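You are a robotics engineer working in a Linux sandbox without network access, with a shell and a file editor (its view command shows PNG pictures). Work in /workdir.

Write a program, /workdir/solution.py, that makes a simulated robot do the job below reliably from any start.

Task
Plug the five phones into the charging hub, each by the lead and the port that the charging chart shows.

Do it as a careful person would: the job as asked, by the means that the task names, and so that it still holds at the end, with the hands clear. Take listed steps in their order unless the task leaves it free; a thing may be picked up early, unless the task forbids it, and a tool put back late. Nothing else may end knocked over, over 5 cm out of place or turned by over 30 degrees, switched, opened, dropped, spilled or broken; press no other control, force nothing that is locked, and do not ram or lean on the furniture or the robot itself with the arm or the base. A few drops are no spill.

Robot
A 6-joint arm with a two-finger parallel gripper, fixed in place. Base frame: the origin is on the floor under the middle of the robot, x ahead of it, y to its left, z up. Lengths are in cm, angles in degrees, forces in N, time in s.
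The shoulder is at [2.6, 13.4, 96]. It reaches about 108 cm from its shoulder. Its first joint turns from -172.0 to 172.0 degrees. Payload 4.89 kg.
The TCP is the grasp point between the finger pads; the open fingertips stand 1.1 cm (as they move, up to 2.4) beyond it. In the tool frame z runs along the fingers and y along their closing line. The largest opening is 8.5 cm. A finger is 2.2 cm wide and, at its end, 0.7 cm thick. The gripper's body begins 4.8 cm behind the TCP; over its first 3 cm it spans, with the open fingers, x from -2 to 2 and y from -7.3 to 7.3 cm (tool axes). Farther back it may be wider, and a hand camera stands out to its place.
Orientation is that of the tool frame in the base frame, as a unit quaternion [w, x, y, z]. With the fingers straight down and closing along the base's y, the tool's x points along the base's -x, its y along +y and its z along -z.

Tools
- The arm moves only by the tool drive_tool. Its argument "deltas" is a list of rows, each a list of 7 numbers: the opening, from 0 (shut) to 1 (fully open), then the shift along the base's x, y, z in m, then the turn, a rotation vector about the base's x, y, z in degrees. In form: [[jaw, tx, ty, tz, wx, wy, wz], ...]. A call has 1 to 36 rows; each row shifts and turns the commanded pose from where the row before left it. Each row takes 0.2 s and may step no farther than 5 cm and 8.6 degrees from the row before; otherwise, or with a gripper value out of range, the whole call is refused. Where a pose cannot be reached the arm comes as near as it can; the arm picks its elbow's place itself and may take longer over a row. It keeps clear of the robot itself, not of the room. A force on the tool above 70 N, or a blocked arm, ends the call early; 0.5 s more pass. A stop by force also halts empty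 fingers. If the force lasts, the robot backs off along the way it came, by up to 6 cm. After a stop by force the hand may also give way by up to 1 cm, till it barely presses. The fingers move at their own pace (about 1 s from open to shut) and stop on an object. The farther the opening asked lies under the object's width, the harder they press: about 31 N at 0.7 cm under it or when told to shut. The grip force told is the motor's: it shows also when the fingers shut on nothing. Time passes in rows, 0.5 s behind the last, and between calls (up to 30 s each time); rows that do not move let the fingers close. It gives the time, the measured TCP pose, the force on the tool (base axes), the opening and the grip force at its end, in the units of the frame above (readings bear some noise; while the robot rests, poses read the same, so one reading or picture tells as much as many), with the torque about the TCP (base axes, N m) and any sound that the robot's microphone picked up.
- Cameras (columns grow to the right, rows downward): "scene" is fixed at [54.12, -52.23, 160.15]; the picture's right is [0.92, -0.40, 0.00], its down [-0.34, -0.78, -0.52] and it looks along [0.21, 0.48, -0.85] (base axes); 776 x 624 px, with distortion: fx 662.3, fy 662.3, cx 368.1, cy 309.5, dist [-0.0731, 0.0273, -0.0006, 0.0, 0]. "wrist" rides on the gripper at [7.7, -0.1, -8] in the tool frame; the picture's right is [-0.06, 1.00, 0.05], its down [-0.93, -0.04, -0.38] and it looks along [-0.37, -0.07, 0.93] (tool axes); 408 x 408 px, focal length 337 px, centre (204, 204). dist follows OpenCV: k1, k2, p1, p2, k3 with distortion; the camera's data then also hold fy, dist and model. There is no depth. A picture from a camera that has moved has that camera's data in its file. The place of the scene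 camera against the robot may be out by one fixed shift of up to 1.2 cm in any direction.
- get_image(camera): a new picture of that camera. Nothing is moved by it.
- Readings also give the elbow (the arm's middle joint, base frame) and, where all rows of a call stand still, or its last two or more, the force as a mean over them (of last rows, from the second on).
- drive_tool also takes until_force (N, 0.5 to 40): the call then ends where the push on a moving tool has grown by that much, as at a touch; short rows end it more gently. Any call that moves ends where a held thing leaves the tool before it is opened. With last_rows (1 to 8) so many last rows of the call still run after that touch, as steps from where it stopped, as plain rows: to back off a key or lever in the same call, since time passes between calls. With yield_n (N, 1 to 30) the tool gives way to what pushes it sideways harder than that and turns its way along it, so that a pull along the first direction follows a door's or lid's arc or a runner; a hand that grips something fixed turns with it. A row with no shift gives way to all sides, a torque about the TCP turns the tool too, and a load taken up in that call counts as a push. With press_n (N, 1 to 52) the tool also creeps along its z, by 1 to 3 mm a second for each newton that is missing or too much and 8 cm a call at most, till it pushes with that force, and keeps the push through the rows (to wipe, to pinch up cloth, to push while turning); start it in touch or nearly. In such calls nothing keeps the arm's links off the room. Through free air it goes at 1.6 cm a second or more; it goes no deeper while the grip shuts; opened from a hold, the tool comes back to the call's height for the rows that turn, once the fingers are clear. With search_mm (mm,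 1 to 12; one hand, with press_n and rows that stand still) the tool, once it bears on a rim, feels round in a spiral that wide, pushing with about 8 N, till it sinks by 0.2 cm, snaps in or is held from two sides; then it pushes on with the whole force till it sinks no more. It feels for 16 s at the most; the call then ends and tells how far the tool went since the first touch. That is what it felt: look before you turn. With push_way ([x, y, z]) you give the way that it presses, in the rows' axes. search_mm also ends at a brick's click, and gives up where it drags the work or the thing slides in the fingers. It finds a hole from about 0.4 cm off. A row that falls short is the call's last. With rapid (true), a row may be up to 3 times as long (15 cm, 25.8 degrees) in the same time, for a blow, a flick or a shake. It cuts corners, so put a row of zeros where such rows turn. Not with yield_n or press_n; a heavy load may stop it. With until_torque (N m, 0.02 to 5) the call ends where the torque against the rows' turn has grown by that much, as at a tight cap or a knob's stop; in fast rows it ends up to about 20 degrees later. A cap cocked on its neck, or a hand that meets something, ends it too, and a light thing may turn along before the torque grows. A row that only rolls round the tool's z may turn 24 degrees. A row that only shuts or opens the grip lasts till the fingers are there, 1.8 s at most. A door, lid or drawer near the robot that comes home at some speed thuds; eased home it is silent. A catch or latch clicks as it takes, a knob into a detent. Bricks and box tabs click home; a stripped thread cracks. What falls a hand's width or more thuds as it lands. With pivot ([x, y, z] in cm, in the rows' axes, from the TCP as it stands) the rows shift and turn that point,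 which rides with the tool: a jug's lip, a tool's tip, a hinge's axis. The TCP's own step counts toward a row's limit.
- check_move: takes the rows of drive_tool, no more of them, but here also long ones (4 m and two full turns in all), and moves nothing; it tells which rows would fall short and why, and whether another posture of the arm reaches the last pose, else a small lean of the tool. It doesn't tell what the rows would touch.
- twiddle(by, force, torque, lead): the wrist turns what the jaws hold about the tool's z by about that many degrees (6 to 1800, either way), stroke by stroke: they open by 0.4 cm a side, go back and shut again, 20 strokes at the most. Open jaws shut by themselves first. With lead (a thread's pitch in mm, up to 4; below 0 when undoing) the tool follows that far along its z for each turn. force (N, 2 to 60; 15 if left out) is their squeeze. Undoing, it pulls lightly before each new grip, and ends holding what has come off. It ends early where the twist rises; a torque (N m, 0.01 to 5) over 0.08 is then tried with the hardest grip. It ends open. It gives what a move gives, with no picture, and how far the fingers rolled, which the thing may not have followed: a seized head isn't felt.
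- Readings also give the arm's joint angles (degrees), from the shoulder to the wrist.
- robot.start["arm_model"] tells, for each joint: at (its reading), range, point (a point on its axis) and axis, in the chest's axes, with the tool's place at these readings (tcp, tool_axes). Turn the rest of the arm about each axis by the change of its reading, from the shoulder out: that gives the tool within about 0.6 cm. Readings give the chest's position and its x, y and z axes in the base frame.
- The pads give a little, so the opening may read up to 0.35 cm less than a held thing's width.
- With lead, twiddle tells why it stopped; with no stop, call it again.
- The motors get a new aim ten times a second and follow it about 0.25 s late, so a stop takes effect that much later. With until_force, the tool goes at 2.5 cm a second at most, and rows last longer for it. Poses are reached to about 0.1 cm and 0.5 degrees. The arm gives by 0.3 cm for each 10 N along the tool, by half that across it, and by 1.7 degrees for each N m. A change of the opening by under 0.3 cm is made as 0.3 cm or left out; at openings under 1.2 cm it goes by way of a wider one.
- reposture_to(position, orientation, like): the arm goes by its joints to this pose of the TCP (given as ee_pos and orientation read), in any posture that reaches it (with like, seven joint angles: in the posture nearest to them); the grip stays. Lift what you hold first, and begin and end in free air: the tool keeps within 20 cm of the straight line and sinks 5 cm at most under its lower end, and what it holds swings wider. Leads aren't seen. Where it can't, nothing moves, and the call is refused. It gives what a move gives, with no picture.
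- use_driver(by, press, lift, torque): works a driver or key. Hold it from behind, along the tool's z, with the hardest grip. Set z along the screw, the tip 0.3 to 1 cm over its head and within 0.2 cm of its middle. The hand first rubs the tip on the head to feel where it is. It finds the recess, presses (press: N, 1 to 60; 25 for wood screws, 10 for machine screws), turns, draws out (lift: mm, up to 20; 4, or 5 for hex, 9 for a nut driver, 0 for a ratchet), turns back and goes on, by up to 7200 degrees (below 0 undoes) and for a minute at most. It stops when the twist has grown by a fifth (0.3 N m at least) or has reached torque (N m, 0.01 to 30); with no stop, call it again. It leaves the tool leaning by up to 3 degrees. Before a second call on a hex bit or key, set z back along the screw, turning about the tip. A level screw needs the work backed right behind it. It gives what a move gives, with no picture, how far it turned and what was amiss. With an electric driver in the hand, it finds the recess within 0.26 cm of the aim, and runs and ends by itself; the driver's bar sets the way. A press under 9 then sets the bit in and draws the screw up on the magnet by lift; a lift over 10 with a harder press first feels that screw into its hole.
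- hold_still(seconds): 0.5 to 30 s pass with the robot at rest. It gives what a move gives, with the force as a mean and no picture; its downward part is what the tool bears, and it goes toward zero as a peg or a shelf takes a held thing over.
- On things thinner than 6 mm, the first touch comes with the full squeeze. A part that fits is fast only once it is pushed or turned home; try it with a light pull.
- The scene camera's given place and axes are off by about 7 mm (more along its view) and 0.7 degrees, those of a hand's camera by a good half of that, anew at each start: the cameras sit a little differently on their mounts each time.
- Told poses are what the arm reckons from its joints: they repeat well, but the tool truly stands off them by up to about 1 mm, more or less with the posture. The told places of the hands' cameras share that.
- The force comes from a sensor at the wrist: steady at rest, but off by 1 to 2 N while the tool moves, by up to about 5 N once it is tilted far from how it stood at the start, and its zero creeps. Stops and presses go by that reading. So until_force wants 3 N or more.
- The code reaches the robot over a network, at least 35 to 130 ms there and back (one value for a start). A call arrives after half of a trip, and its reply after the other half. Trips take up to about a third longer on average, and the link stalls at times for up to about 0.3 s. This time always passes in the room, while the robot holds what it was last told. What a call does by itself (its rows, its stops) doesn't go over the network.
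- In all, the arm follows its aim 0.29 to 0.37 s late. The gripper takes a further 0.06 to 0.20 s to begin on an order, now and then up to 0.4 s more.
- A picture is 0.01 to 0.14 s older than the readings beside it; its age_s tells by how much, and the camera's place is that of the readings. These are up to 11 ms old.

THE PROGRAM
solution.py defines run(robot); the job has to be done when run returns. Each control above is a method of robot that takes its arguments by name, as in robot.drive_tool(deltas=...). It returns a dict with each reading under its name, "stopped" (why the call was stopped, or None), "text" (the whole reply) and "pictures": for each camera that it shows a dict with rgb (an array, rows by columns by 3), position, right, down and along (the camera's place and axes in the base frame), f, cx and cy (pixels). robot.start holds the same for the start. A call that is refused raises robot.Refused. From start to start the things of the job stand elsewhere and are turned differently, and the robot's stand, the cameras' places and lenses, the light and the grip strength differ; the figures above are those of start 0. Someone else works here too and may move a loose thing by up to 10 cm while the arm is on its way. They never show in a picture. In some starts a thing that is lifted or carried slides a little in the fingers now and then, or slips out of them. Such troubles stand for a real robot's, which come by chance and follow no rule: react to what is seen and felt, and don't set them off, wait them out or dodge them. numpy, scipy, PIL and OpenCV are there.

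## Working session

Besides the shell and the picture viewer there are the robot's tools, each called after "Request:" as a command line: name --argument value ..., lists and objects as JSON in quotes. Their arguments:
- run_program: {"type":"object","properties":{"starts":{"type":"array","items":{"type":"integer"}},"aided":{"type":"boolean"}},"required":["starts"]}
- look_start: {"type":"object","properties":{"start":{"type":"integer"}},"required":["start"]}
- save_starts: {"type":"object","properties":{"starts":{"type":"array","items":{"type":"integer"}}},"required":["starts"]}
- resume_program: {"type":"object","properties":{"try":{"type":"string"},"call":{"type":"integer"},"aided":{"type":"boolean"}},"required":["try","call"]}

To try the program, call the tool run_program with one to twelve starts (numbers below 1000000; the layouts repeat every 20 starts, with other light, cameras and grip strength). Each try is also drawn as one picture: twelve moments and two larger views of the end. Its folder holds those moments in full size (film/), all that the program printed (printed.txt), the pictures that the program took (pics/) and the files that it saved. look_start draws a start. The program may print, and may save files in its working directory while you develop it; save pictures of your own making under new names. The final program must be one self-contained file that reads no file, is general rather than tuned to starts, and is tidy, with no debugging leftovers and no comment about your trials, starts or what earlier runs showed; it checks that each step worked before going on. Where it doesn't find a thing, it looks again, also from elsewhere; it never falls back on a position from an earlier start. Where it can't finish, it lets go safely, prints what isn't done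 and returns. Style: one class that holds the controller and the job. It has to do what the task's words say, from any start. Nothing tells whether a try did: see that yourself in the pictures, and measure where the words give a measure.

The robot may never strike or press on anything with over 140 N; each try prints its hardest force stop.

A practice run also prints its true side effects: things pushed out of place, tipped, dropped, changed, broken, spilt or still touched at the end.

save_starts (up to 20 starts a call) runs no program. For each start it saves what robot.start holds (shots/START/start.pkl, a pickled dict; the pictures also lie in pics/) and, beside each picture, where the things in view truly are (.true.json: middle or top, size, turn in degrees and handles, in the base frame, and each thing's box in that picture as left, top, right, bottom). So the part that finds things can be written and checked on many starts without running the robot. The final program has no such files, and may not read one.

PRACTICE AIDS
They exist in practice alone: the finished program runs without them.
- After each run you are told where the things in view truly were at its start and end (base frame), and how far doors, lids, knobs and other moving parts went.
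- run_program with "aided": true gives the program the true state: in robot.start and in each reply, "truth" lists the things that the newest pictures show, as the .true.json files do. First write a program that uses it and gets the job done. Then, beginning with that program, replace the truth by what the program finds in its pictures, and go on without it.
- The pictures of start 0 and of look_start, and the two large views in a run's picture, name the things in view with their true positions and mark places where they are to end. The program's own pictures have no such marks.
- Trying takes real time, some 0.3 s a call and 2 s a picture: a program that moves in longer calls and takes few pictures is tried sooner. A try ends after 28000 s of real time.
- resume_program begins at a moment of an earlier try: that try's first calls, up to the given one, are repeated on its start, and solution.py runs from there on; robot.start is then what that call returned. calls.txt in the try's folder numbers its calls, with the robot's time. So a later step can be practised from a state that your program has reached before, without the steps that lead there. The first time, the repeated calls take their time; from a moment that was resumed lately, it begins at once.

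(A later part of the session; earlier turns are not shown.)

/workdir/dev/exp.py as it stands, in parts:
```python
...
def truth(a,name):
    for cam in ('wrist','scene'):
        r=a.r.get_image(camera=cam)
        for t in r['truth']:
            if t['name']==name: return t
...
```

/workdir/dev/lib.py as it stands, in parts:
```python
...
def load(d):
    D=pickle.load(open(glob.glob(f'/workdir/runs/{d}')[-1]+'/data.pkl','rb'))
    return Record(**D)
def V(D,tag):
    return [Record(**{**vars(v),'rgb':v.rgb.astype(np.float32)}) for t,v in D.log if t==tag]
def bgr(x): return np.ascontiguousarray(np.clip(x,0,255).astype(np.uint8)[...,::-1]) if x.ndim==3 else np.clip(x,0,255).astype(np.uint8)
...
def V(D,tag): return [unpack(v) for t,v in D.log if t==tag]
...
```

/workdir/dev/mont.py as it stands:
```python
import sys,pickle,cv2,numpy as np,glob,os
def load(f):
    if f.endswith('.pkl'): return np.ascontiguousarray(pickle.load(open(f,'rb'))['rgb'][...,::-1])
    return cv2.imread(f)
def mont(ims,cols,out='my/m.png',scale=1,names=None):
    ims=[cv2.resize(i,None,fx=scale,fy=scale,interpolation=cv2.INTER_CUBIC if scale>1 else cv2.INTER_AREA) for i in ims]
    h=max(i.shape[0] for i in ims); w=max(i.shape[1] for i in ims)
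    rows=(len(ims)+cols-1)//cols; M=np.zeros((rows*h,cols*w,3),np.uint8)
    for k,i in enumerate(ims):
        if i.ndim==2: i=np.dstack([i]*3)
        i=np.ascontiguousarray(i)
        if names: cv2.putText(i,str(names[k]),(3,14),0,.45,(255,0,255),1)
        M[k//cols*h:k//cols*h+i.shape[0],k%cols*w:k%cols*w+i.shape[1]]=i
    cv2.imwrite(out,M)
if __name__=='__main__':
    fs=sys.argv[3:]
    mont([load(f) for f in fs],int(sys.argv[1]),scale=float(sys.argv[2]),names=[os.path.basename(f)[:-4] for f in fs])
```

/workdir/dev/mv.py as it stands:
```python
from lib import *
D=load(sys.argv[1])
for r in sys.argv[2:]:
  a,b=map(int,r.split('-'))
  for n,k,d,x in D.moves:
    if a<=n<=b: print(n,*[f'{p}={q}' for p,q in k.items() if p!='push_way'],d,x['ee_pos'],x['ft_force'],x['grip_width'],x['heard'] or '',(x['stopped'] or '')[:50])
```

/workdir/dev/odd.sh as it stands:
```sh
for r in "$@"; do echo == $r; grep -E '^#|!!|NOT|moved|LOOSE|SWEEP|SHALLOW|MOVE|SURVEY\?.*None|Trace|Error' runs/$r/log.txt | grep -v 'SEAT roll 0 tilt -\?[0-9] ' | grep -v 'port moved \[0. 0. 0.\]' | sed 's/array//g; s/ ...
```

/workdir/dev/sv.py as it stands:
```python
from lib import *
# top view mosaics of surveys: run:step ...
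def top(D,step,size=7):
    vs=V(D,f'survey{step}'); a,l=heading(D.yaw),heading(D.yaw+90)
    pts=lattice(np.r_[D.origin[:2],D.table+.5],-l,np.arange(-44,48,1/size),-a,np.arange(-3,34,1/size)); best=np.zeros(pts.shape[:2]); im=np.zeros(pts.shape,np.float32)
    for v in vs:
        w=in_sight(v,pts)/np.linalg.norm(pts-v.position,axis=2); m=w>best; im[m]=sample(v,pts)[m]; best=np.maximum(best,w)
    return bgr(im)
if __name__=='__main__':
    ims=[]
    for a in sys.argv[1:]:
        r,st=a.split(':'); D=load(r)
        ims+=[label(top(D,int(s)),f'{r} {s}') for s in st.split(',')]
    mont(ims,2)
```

```bash
cd /workdir && cat runs/044_*/log.txt runs/045_*/log.txt | grep -v '^  fit' | sed 's/array//g' | cut -c1-150; sh dev/odd.sh 040_start7017 040_start7012 040_start7002 040_start7004 040_start7007 040_start7008 040_start7014 040_start7018 040_start7019 | grep -v '^$' | grep -v '^#[0-9]* [a-z]* *[A-Z]*;'
```

```text
t 1030.6 origin [85.42 12.85 77.13] yaw 6.82 sides [7, -15, 4, 23, 0, -31, -4, 14, -7, -23]
#1 t=1041 call=15 green 
  11 small green plug side 26.5 depth 25.1 yaw 75  
  take small green plug True w 0.73 F 33.8 tips 0.09 dtable 0.03
  take small green plug True w 1.36 F 33.7 tips 0.10 dtable 0.00
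  !!SWUNG h 2.2
  NOT SEATED
#2 t=1140 call=86 green 
  21 small green plug side -26.0 depth 28.2 yaw -135  
  take small green plug True w 1.4 F 34.0 tips 0.05 dtable 0.00
  take small green plug True w 1.4 F 33.7 tips 0.10 dtable -0.01
  !!SWUNG h 2.4
  MOVE False 143 [57.72, 35.86, 76.48] [-0.4, -0.7, 3.5] None row 15: the force on the tool changed by as much as was asked; t
  NOT SEATED
#3 t=1245 call=161 green 
  31 small green plug side 26.2 depth 26.0 yaw 75  
  take small green plug True w 1.36 F 33.5 tips 0.12 dtable 0.00
  take small green plug True w 1.36 F 34.1 tips 0.07 dtable 0.00
  !!SWUNG h 2.1
  NOT SEATED
#4 t=1350 call=236 green 
  41 small green plug side -27.0 depth 27.1 yaw -120  
  take small green plug True w 1.4 F 33.4 tips 0.08 dtable 0.00
  take small green plug True w 1.4 F 33.8 tips 0.11 dtable 0.01
  !!SWUNG h 2.2
  MOVE False 290 [57.06, 35.86, 76.55] [-1.5, -1.2, 2.3] None row 18: the force on the tool changed by as much as was asked; t
  NOT SEATED
#5 t=1450 call=308 green 
  51 small green plug side 26.3 depth 26.0 yaw 75  
  take small green plug True w 1.36 F 33.7 tips 0.13 dtable -0.02
  take small green plug True w 1.36 F 34.0 tips 0.09 dtable 0.03
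  !!SWUNG h 2.1
  NOT SEATED
t 431.9 origin [ 77.85 -11.99  76.77] yaw -2.67 sides [7, -14, 4, 23, 0, -32, -4, 14, -7, -23]
#1 t=442 call=15 green 
  11 wide green plug side -1.6 depth 17.0 yaw -112  
  take wide green plug True w 0.88 F 42.9 tips 0.08 dtable -0.01
  take wide green plug True w 0.88 F 42.9 tips 0.05 dtable -0.02
  MOVE False 59 [40.61, 27.17, 83.3] [1.1, -0.6, -0.5] None row 1: the force on the tool changed by as much as was asked; th
  MOVE False 60 [40.68, 27.14, 83.37] [0.4, 0.8, -0.9] None row 1: the force on the tool changed by as much as was asked; th
  !!SWUNG h 4.3
  MOVE False 66 [43.19, 27.54, 82.91] [0.7, 0.4, -0.7] None row 3: the force on the tool passed its limit at 70 N (the readi
  MOVE False 67 [43.2, 27.52, 82.93] [0.0, 0.3, 0.0] None row 2: the force on the tool changed by as much as was asked; th
  NOT SEATED
  SURVEY? 2 wide green plug None ([42.2, 21.3, 61.2], 21, [58.9, 63.4])
#2 t=528 call=85 black 
  21 wide black plug side -15.2 depth 5.6 yaw 22  
  take wide black plug True w 1.68 F 42.7 tips 0.08 dtable 0.01
  draw 68 [0.3 0.2 0.5 0.8 0.6 0.3 0.6 0.4 0.6 0.6 0.6 0.6] False
    held -93.0 [ 0.22  0.02 -2.15] 94 to home [-1.62 -0.05 -0.08]
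      7 [-0.67  0.01 -0.05] [-0.2, 0.5, 0.0] None w 1.68
      22 [-0.04 -0.03 -0.01] [-0.6, 0.0, -0.5] snap w 1.68
    after -93.0 [ 0.25  0.04 -2.1 ] 93 to home [-0.02  0.02 -0.08]
  SURVEY? 3 wide green plug None ([42.2, 21.3, 61.2], 21, [58.9, 63.4])
  SURVEY? 3 small black plug (([64.68, 14.77, 73.15]), np.float64(1.06)) ([64.7, 14.6, 74.3], 83, [73.6, 75.1])
  moved small grey plug 11.1 90
  laid cost 1.8 bend -120 side 24 depth 15 off [-2.4 -0.   1.7] yaw -164 83 h 1.5
== 040_start7017
#2 t=190 call=179 green 
 fit z 0.65 [38. -9. -4.] sup 0.91 sw 0.01  shift -0.30 skew 0 pitch 0 open 2.05 cost 1.5 SHALLOW
#3 t=248 call=234 orange PARK
 MOVE False 263 [80.63, 25.45, 83.55] [0.4, 0.2, -0.8] None row 5: the held thing left the tool; the commanded pose is now t
 !!draw 0 [0.] False
 NOT SEATED
#4 t=310 call=288 orange PARK
 NOT SEATED
== 040_start7012
#1 t=77 call=88 red 
 !!draw 0 [0.4 0. 0.9 0.3 0.9 1.3] False
 MOVE False 129 [74.24, 10.09, 75.7] [-0.5, -0.2, 2.0] None row 10: the force on the tool changed by as much as was asked; t
 NOT SEATED
 moved small green plug 9.3 90
#6 t=506 call=411 green 
 fit z 0.40 [35. -2. -1.] sup 0.86 sw -0.04  shift -0.20 skew 0 pitch 0 open 2.50 cost 1.6 SWEEP
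 moved wide red plug 3.5 79
#8 t=681 call=548 red 
 fit z 0.30 [-54. -2. 1.] sup 0.91 sw -0.01  shift -2.47 skew 0 pitch 5 open 1.40 cost 4.5 LOOSE
 fit z 0.81 [ 17. -11. 13.] sup 0.70 sw 0.01  shift -0.33 skew 0 pitch 0 open 2.50 cost 3.1 SWEEP
 !!SEAT roll 0 tilt -11 raised 0.36 [ 6.95 10.61 0.22]
== 040_start7002
#1 t=86 call=89 black PARK
 fit z 0.47 [ 7. -5. -1.] sup 0.83 sw -0.02  shift -0.20 skew 0 pitch 0 open 2.50 cost 1.5 SHALLOW
 NOT SEATED
#4 t=371 call=291 grey 
 fit z 0.43 [4. 0. 3.] sup 0.90 sw -0.05  shift -0.20 skew 0 pitch 0 open 2.50 cost 1.5 SWEEP
== 040_start7004
#3 t=252 call=219 black PARK
 NOT SEATED
#5 t=458 call=362 black PARK
 NOT SEATED
#7 t=625 call=489 orange 
 fit z 0.42 [10. -3. 4.] sup 0.80 sw -0.01  shift -0.20 skew 0 pitch 0 open 2.50 cost 3.2 SWEEP
 moved small black plug 5.2 77
#11 t=971 call=761 black 
 111 wide black plug side -2.5 depth 26.1 yaw -98 !!TWIN
 !! held 172.0 [-21.94 -31.1 -6.37] 82 to home [-23.55 -31.26 -3.83]
 !! after 172.0 [-22.16 -31.23 -6.36] 82 to home [-23.53 -31.16 -3.83]
 NOT SEATED
#12 t=1144 call=889 black 
 fit z 0.31 [30. -6. 10.] sup 0.62 sw 0.22  shift -0.22 skew 0 pitch 0 open 2.50 cost 3.1 SWEEP
 MOVE False 914 [74.28, 24.58, 76.54] [-0.3, 0.8, 0.5] None row 3: the force on the tool changed by as much as was asked; th
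 NOT SEATED
#13 t=1187 call=935 black 
 fit z 0.30 [ 40. -10. 5.] sup 0.58 sw 0.20  shift -0.31 skew 0 pitch 0 open 2.50 cost 2.5 SHALLOW
== 040_start7007
#1 t=75 call=88 black PARK
 NOT SEATED
 SURVEY? 2 small black plug None ([52.0, 5.5, 73.5], 90, [72.9, 74.2])
#2 t=176 call=154 red 
 SURVEY? 3 small black plug None ([52.8, 5.5, 73.5], 83, [72.8, 74.1])
#3 t=284 call=229 red 
 SURVEY? 4 small black plug None ([52.8, 5.5, 73.5], 83, [72.8, 74.1])
#4 t=347 call=284 grey 
 SURVEY? 5 small black plug None ([52.8, 5.5, 73.5], 83, [72.8, 74.1])
#5 t=454 call=357 grey 
 SURVEY? 6 small black plug None ([52.8, 5.5, 73.5], 83, [72.8, 74.1])
#6 t=519 call=413 orange 
 fit z 0.42 [-44. 0. 4.] sup 0.79 sw -0.01  shift -0.20 skew 0 pitch 0 open 2.50 cost 3.0 SWEEP
 MOVE False 438 [67.87, 22.89, 76.24] [-0.3, 0.1, 1.5] None row 3: the force on the tool changed by as much as was asked; th
 NOT SEATED
 SURVEY? 7 small black plug None ([52.8, 5.5, 73.5], 83, [72.8, 74.1])
#7 t=559 call=457 orange 
 fit z 0.38 [-45. -1. 3.] sup 0.79 sw -0.01  shift 1.10 skew 0 pitch 0 open 2.50 cost 4.0 LOOSE
 moved wide green plug 6.6 90
 moved small green plug 5.1 90
 moved small black plug 3.4 90
== 040_start7008
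#1 t=74 call=88 red PARK
 NOT SEATED
#6 t=499 call=413 green 
 NOT SEATED
 moved small red plug 11.6 90
#7 t=624 call=503 red 
 moved small green plug 4.3 90
#8 t=728 call=577 green PARK
 NOT SEATED
== 040_start7014
#1 t=82 call=88 orange PARK
 NOT SEATED
#3 t=300 call=228 green 
 fit z 0.64 [ 48. 0. -10.] sup 0.84 sw 0.02  shift -3.35 skew 5 pitch 0 open 1.25 cost 4.3 LOOSE
 !!BACK 3.0
 NOT SEATED
#4 t=361 call=279 green 
 fit z 0.66 [55. 0. -5.] sup 0.87 sw 0.01  shift -0.20 skew 0 pitch 0 open 1.70 cost 2.0 SHALLOW
#5 t=424 call=334 black 
 !! held -93.0 [ 0.15 0.01 -2.49] 102 to home [-1.67 0.1 -0.27]
 !! after -93.0 [-0.75 -0.02 -2.43] 104 to home [-2.27 -0.02 -0.37]
 MOVE False 397 [63.8, -14.86, 75.75] [0.0, -0.6, 1.4] None row 10: the force on the tool changed by as much as was asked; t
 NOT SEATED
 moved small grey plug 12.1 90
#8 t=754 call=568 red 
 fit z 0.40 [-41. -0. 0.] sup 0.82 sw -0.02  shift -0.20 skew 0 pitch 0 open 2.50 cost 1.8 SWEEP
== 040_start7018
#1 t=78 call=92 orange PARK
 NOT SEATED
#2 t=175 call=157 green 
 fit z 0.51 [-12. -3. -1.] sup 0.73 sw -0.02  shift 2.53 skew 20 pitch 0 open 2.93 cost 5.1 LOOSE
 fit z 0.40 [-21. -4. -0.] sup 0.73 sw -0.03  shift -3.50 skew 1 pitch 0 open 1.25 cost 10.2 LOOSE SWEEP
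 NOT SEATED
#3 t=285 call=241 green 
 !!SEAT roll 0 tilt -18 raised 0.39 [ 0.21 17.67 0.33]
#4 t=391 call=316 green 
 fit z 0.62 [ 63. 1. -11.] sup 0.86 sw -0.04  shift -0.20 skew 0 pitch 0 open 2.05 cost 1.5 SHALLOW
 !!SEAT roll 14 tilt 0 raised 0.23 [ 0.11 0.1 -14.06]
#5 t=448 call=369 black 
 moved small red plug 6.4 90
#7 t=615 call=501 red 
 fit z 0.46 [109. -3. 0.] sup 0.75 sw -0.01  shift 0.00 skew 0 pitch 0 open 2.15 cost 3.1 SWEEP
 fit z 0.35 [58. 3. 5.] sup 0.85 sw -0.02  shift -3.22 skew -18 pitch 5 open 1.99 cost 4.9 LOOSE
#10 t=905 call=737 grey 
 NOT SEATED
#12 t=1010 call=836 orange 
 !!SEAT roll 0 tilt -10 raised 0.13 [ 0.11 10.82 0.03]
== 040_start7019
#5 t=390 call=341 red 
 fit z 0.41 [18. -3. -4.] sup 0.79 sw -0.03  shift -0.20 skew 0 pitch 0 open 2.50 cost 1.8 SWEEP
#7 t=560 call=483 grey 
 !!DISTURBED small black plug 4.5 93
#10 t=818 call=684 orange 
 !!PRESS_IN small black plug [70.89 26.12 77.51] [3.61 0.98 0.03]
 MOVE False 762 [75.21, 26.25, 79.56] [-0.2, -0.2, 0.5] None row 27: the force on the tool changed by as much as was asked; t
 !!CHECK h0 0.02/0.01 p0 0.03/0.14 h1 0.05/-0.05 p1 0.08/0.14 h2 0.01/-0.00 p2 0.04/0.08 h3 0.10/0.04 p3 5.41/4.60 h4 0.09/-0.01 p4 -0.01/0.06
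```

```bash
cd /workdir && python3 dev/sv.py 044_start4012:1,2,3 045_start4014:1 040_start7004:11,12 040_start7019:7,8
```

```text
(no output)
```

View /workdir/my/m.png

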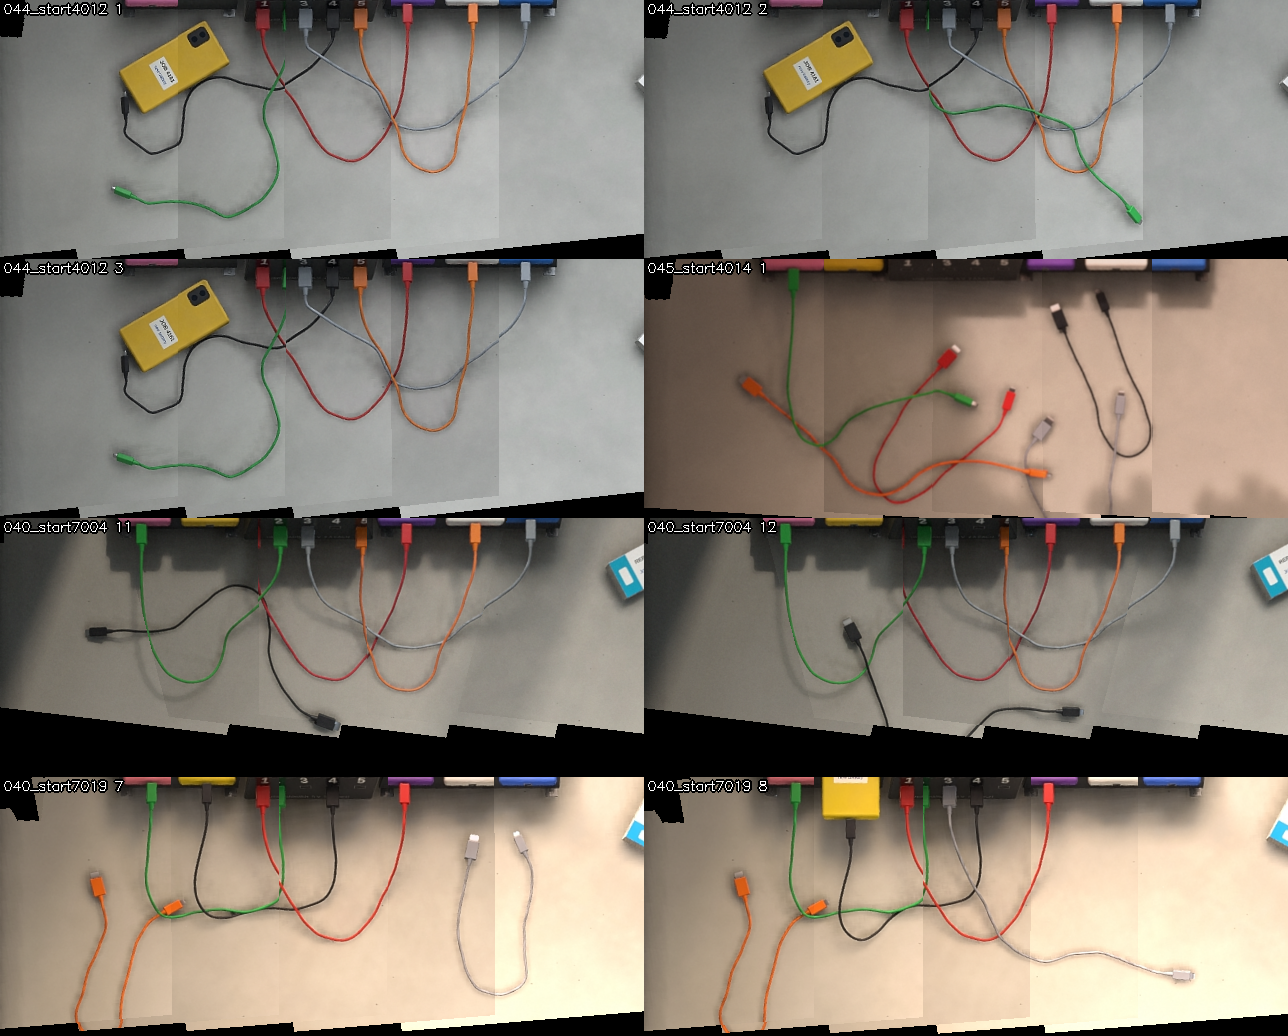

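```bash
cd /workdir && cat > /tmp/v.py <<'E'
import sys; sys.path.insert(0,'/workdir/dev')
from lib import *
D=load('040_start7019'); ims=[]
for t,v in D.log:
    if t in('hand71','survey7','survey8'):
        x=v.truth.get('small black plug') or v.truth.get('yellow phone'); b=v.truth.get('black lead')
        print(t,x and (x['name'],x['centre']),b and (b['centre'],b['foot_top_z']))
R=lambda v:bgr(v.rgb)[::-1,::-1].copy()
ims+=[R(v) for v in V(D,'hand71')[1:]]+[R(v) for v in V(D,'survey7')[1:3]]
D=load('044_start4012')
ims+=[R(V(D,'close21')[2]),R(V(D,'hand21')[0]),R(V(D,'close31')[2]),R(V(D,'hand31')[0])]
mont(ims,4)
E
python3 /tmp/v.py; python3 dev/mv.py 040_start7019 528-548 | cut -c1-170; grep '^  fit' runs/044_start4012/log.txt | sed 's/array//' | cut -c1-100 | uniq
```

```text
528 [ 15.98  36.87 -44.  ] [71.25, 11.62, 88.28] [0.7, -0.6, 1.0] 1.73  
529 [ 3.83  0.55 -5.1 ] [75.02, 12.16, 83.19] [0.7, -0.4, 0.5] 1.73  
530 until_force=8 [ 0.    0.   -3.65] [75.01, 12.17, 79.53] [0.8, -0.3, 1.1] 1.66  
532 [0.3  0.02 0.  ] [75.33, 12.18, 79.54] [0.2, -0.4, 0.6] 1.66  
533 [ 0.02 -0.06 -0.02] [75.32, 12.18, 79.54] [0.2, -0.2, 0.7] 1.66  
534 [ 0.03 -0.06 -0.02] [75.41, 12.04, 79.52] [0.4, -0.6, 0.6] 1.66  
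535 [-0.05  0.05 -0.01] [75.3, 12.15, 79.52] [0.9, -0.7, 0.7] 1.66  
536 until_force=7 [1.65 0.12 0.  ] [76.09, 12.15, 79.53] [0.3, -0.5, 0.3] 1.66  stopped in row 10: the force on the tool changed b
537 until_force=22 [ 1.84  0.14 -0.02] [76.74, 12.2, 79.52] [-0.7, -0.1, 3.4] 1.66 snap stopped in row 9: the force on the tool changed by
539 [0. 0. 0.] [76.85, 12.17, 79.51] [0.2, 0.0, 0.7] 2.27  
540 [-0.    0.02  2.  ] [76.83, 12.18, 81.47] [1.2, -0.7, 0.3] 2.27  
541 [0.   0.   3.14] [76.84, 12.23, 84.64] [0.4, -0.5, 0.4] 2.27  
543 [-10.37  25.81  15.92] [66.38, 38.08, 100.56] [1.6, -1.1, 0.4] 8.51  
546 [  1.08 -15.34   0.  ] [67.5, 22.7, 100.52] [1.4, -0.4, 0.2] 8.51  
  fit z 0.90 [ 78. -10.  -3.] sup 0.84 sw -0.06 (([0.11, 0.12, 0.01]), 170, 81) | shift -0.32 skew 0
  fit z 0.87 [ 78. -10.  -3.] sup 0.84 sw -0.06 (([ 0.01,  0.12, -0.29]), 87, 81) | shift -0.08 skew
  fit z 0.86 [-139.  -13.   15.] sup 0.86 sw -0.08 (([-0.03, -0.05, -0.  ]), 166, 77) | shift -0.35 
  fit z 0.86 [-139.  -13.   15.] sup 0.86 sw -0.08 (([-0.03, -0.15, -0.1 ]), 170, 78) | shift -0.05 
  fit z 0.83 [ 82. -11.  -6.] sup 0.84 sw -0.05 (([ 0.09,  0.17, -0.04]), 170, 79) | shift -0.33 ske
  fit z 0.83 [ 82. -11.  -6.] sup 0.84 sw -0.05 (([ 0.09,  0.17, -0.04]), 169, 79) | shift -0.07 ske
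  fit z 0.81 [-121.   -9.   -2.] sup 0.92 sw -0.07 (([-0.01, -0.11,  0.04]), 175, 79) | shift -0.29 
  fit z 0.81 [-121.   -9.   -2.] sup 0.92 sw -0.07 (([-0.01, -0.11,  0.04]), 176, 79) | shift -0.11 
  fit z 0.83 [ 81. -12.  -6.] sup 0.87 sw -0.05 (([ 0.13,  0.15, -0.03]), 170, 78) | shift -0.35 ske
  fit z 0.85 [ 81. -12.  -6.] sup 0.87 sw -0.05 (([ 0.03,  0.15, -0.03]), 169, 78) | shift -0.05 skeTraceback (most recent call last):
  File "/tmp/v.py", line 7, in <module>
    print(t,x and (x['name'],x['centre']),b and (b['centre'],b['foot_top_z']))
                                                             ~^^^^^^^^^^^^^^
KeyError: 'foot_top_z'
```

View /workdir/my/m.png

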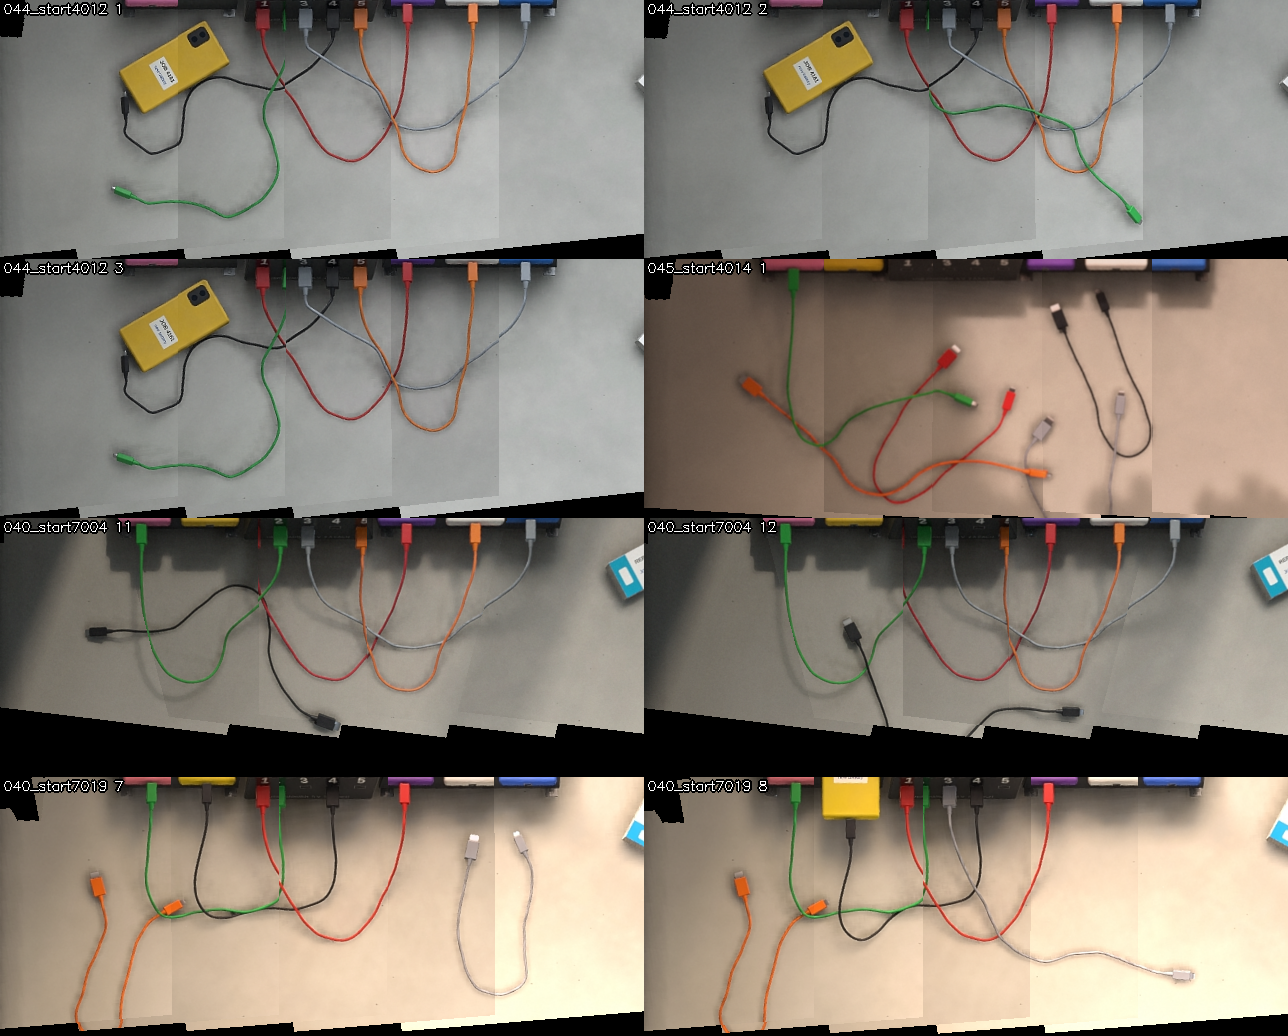

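```bash
cd /workdir && wc -l src/*.py && cat src/00_head.py src/70_job.py
```

```text
   49 src/00_head.py
  101 src/10_geometry.py
  193 src/20_station.py
  214 src/30_plugs.py
  114 src/40_clutter.py
  178 src/50_motion.py
   87 src/60_setup.py
  132 src/70_job.py
  441 src/75_handling.py
   10 src/90_run.py
 1519 total
"""Plugs five phones into a charging hub, by the leads and ports that the chart shows.

Lengths are in cm, angles in degrees, forces in N, all in the robot's base frame.
A pose of the tool is a position and a turn (yaw, pitch, roll); with no turn the
fingers point down and the hand camera looks ahead from behind them.
"""
import functools
import itertools
from types import SimpleNamespace as Record

import cv2
import numpy as np
from scipy import ndimage
from scipy.optimize import least_squares, linear_sum_assignment
from scipy.spatial.transform import Rotation

COUNT = 5
MOST_TRIES = 7              # at any one plug
UP = np.array([0.0, 0.0, 1.0])
FINGERS_DOWN = np.diag([-1.0, 1.0, -1.0])

FULL_OPENING = 8.5
FINGER_REACH = 2.4          # from the TCP to the fingertips, at small openings
CARRY_HEIGHT = 9.9          # of the TCP over the table, with a plug
CLEAR_HEIGHT = 11.4         # and with empty fingers
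FINGER_HALF_WIDTH = 1.1
FINGER_THICKNESS = 0.7
# Two edges of a finger and its links: half width, distance from the pad, height over the tip.
FINGER_EDGES = ([(1.1, 0.7, 0), (1.1, 1.4, 1), (1.35, 1.5, 3.3), (1.35, 3.2, 4.7), (1.35, 4.1, 7), (1.35, 5.3, 8.8)],
                [(1.1, 0, 0), (1.1, 0, 3.8), (1.95, 1.9, 4.1), (2, 1.5, 9)])

HOLES = {"hub": (1.3, 0.54), "phone": (0.94, 0.36)}
RIM = 0.09                  # the bright edging of a port
PORT_HEIGHT = 4.2           # of the hub's ports over its foot
SURROUNDS = {"hub": (2.6, 2.9), "phone": (4.3, 0.6)}      # casing beside and over a port

# Length, width and height of a plug's parts, by the kind of port that it fits.
BODIES = {"hub": np.array([2.55, 1.7, 0.9]), "phone": np.array([2.45, 1.25, 0.76])}
TIPS = {"hub": np.array([0.95, 1.25, 0.48]), "phone": np.array([0.7, 0.85, 0.3])}
SLEEVE = np.array([0.9, 0.6, 0.6])
CORD_WIDTH, CORD_LENGTH = 0.37, 45.0
FAINTEST_TINT = 6           # in grey levels, for a pale lead to stand out from a picture's grain
PUSHES = {"hub": 22, "phone": 13}           # the first force tried to seat a plug
# Offsets (left, up) at which a plug's tip feels for its port.
PROBES = ((0, 0), (0, 0.12), (0, -0.12), (0, 0.24), (0.1, 0.05), (-0.1, 0.05), (0, -0.24), (0, 0.38))
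# How a hanging lead is laid down: the way still to go along its course, and the held plug's height there.
DESCENT = ((51, 57), (48, 48), (36, 40), (24, 30), (12, 19), (4, 11), (0, 8))
STRIP_DEPTH = 27            # leads are laid no farther than this in front of the row
SIDE_ROOM = 12              # the hand goes no farther than this past the row's outermost ports

    # ------------------------------------------------------------ finding the plugs

    def learn_job(self):
        """Lists the ten ends of the leads, each with the port that it belongs in."""
        hub, ports, colours = self.find_station()
        self.leads, phones = self.read_chart(colours)
        for lead, phone in enumerate(phones):
            for kind, port in (("hub", hub[lead]), ("phone", ports[phone])):
                home = Record(lead=lead, kind=kind, centre=port - BODIES[kind][0] / 2 * self.ahead,
                              turn=np.array([self.yaw, 0, 0]))
                self.ends.append(Record(lead=lead, kind=kind, port=port, home=home, plug=None, seated=False,
                                        checked=False, tangled=False, tries=0, slid=0, failed_grasps=[]))
            self.ends[-1].mate, self.ends[-2].mate = self.ends[-2:]
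        self.rightmost, *_, self.leftmost = sorted(self.side_of(end.port) for end in self.ends)

    def side_of(self, points):
        return (points - self.origin) @ self.left

    def past_row(self, point):
        """How far a point lies to the side of the row's outermost ports."""
        return max(self.side_of(point) - self.leftmost, self.rightmost - self.side_of(point))

    def depth_of(self, points):
        """How far points lie in front of the faces of the hub and the phones."""
        ports = np.array(sorted((end.port for end in self.ends), key=self.side_of))
        return np.interp(self.side_of(points), self.side_of(ports), ports @ self.ahead) - points @ self.ahead

    def on_table(self, point, height=0.0):
        return np.array([point[0], point[1], self.table + height])

    def before_row(self, side, depth, height=0.0):
        """A place in front of the row, by how far it lies to the left of the hub and out from it."""
        return self.on_table(self.origin + side * self.left - depth * self.ahead, height)

    def room_round(self, points):
        """The least distance of some points from the hub, the phones and the plugs in them."""
        offsets = (points[:, None] - [end.port for end in self.ends]) @ axes_of((self.yaw, 0, 0))
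        beyond = np.stack([-offsets[..., 0], np.abs(offsets[..., 1]), offsets[..., 2]], -1)
        casings = [(0, *SURROUNDS[end.kind]) for end in self.ends]
        plugs = [end.seated * (BODIES[end.kind] * [1, 0.5, 0.5] + [SLEEVE[0] + 0.6, 0, 0]) for end in self.ends]
        return min((beyond - casings).max(-1).min(), (beyond - plugs).max(-1).min())

    def look_for_leads(self, spot, distance, tilt=0):
        """A picture of the table, with each lead's share in its pixels."""
        too_far = max(0, self.past_row(spot) - SIDE_ROOM) * np.sign(self.side_of(spot))
        view = self.look_at(spot - too_far * self.left, distance, tilt, lean=18)
        pixels = np.dstack(np.indices(view.clear.shape)[::-1])
        depth, depth_above = (self.depth_of(on_level(view, pixels, self.table + height)) for height in (0, 7))
        view.open = view.clear & (depth > -0.5) & (depth_above > 0.1) & (depth < 45)
        view.shares = lead_shares(view, self.leads, view.focal[0] / distance)
        return view

    def without_seated(self, views):
        """The views with the plugs that are in their ports masked out."""
        for view in views:
            view.open = view.open & ~plug_mask(view, [end.home for end in self.ends if end.seated], 0.25)
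            view.shares = view.shares * view.open
        return views

    def candidates(self, end):
        """The places in the plan where an end's plug may lie, best first; those far out count less."""
        plugs = spot_plugs(self.plan, end.lead, end.kind)
        plugs = [plug for plug in plugs if self.past_row(plug.centre) < SIDE_ROOM + 5]
        for plug in plugs:
            astray = max(self.past_row(plug.centre) - 9, self.depth_of(plug.centre) - STRIP_DEPTH)
            plug.score -= 0.25 * ramp(astray, 0, 5)
        return sorted(plugs, key=lambda plug: -plug.score)

    def survey(self, shift=0.0):
        """Looks over the table in front of the row and notes where each loose plug lies.

        A lead that has gone far without being taken counts as tangled with the one last taken.
        """
        stops = np.linspace(self.rightmost - 2 - shift, self.leftmost + 5, 5)
        if self.side_of(self.aim) > stops.mean():
            stops = stops[::-1]
        views = self.without_seated([self.look_for_leads(self.before_row(side, 15 + shift), 38) for side in stops])
        self.plan = plan_of(views, self.before_row(stops.mean(), 15 + shift, 0.55), 24, np.ptp(stops) / 2 + 18)
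        for lead in range(COUNT):
            ends = [end for end in self.ends if end.lead == lead and not end.seated]
            plugs = best_pairing([self.candidates(end) for end in ends])
            if ends and all(plug and end.plug and apart(plug, end.plug) > 15 for end, plug in zip(ends, plugs)):
                for end in ends + self.last_taken:
                    end.tangled = True
            for end, plug in zip(ends, plugs):
                end.plug = plug

    def fitted(self, views, plug):
        """A plug fitted to close views; a pale one also from farther back, for its metal tip looks like its body."""
        if tone_of(self.leads[plug.lead]) != "pale":
            return fit_plug(views, plug, top_only=False)
        behind = changed(plug, centre=plug.centre - TIPS[plug.kind][0] * heading(plug.turn[0]))
        fits = [fit_plug(views, start, top_only=True) for start in (plug, behind)]
        return max(fits, key=lambda fit: fit.support - 2 * abs(fit.swell))

    def plugs_near(self, views, spot):
        """The loose plugs round a spot, fitted to close views where these show them well."""
        plan, plugs = plan_of(views, spot + 0.55 * UP, 12, 12), []
        for lead in range(COUNT):
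            known = [end.plug for end in self.ends if end.lead == lead and end.plug and not end.seated
                     and np.linalg.norm(end.plug.centre - spot) < 9]
            choices = [[plug for plug in spot_plugs(plan, lead, old.kind) if apart(plug, old) < 4] for old in known]
            for old, plug in zip(known, best_pairing(choices)):
                plug = plug and self.fitted(views, plug)
                plugs.append(plug if plug and plug.support > 0.4 else old)
        return plugs

    def inspect(self, end):
        """Looks closely at a loose plug; gives it with what lies and hangs round it, or None."""
        spot = self.on_table(end.plug.centre)
        inward = -np.sign(self.side_of(spot))
        inner = any(inward * (self.side_of(spot) - self.side_of(other.port)) > -2 for other in self.ends)
        views = self.without_seated([self.look_for_leads(spot + inward * side * self.left, 22.5, tilt)
                                     for tilt, side in ((0, 0), (6, 7.5), (30, 3.5), (12, -6 if inner else -2))])
        plugs = self.plugs_near(views, spot)
        plug = next(plug for plug in plugs if (plug.lead, plug.kind) == (end.lead, end.kind))
        if plug is end.plug:
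            return None
        others = np.reshape([plug_points(other) for other in plugs if other is not plug], (-1, 3))
        if not end.mate.seated:
            twin = self.fitted(views, changed(plug, kind=end.mate.kind))
            if twin.support > plug.support and abs(twin.swell) < abs(plug.swell):
                end, plug = end.mate, twin
        cords = cord_points(views, self.leads, plugs, spot - 1.5 * heading(plug.turn[0]))
        from_own = np.linalg.norm((cords[:, None] - plug.cord) * [1, 1, 0.3], axis=2).min(1)
        cords = cords[from_own > 0.33]
        lying = cords[:, 2] < self.table + 0.55
        raised = plug.centre[2] - self.table - BODIES[plug.kind][2] / 2
        return Record(end=end, plug=plug, others=others, lying=cords[lying], hanging=cords[~lying],
                      tilt=plug.turn[1] * ramp(abs(plug.turn[1]), 5, 10), raised=raised * ramp(raised, 0.12, 0.25),
                      skim=max(1.0, raised + BODIES[plug.kind][2]) + 0.02)
```

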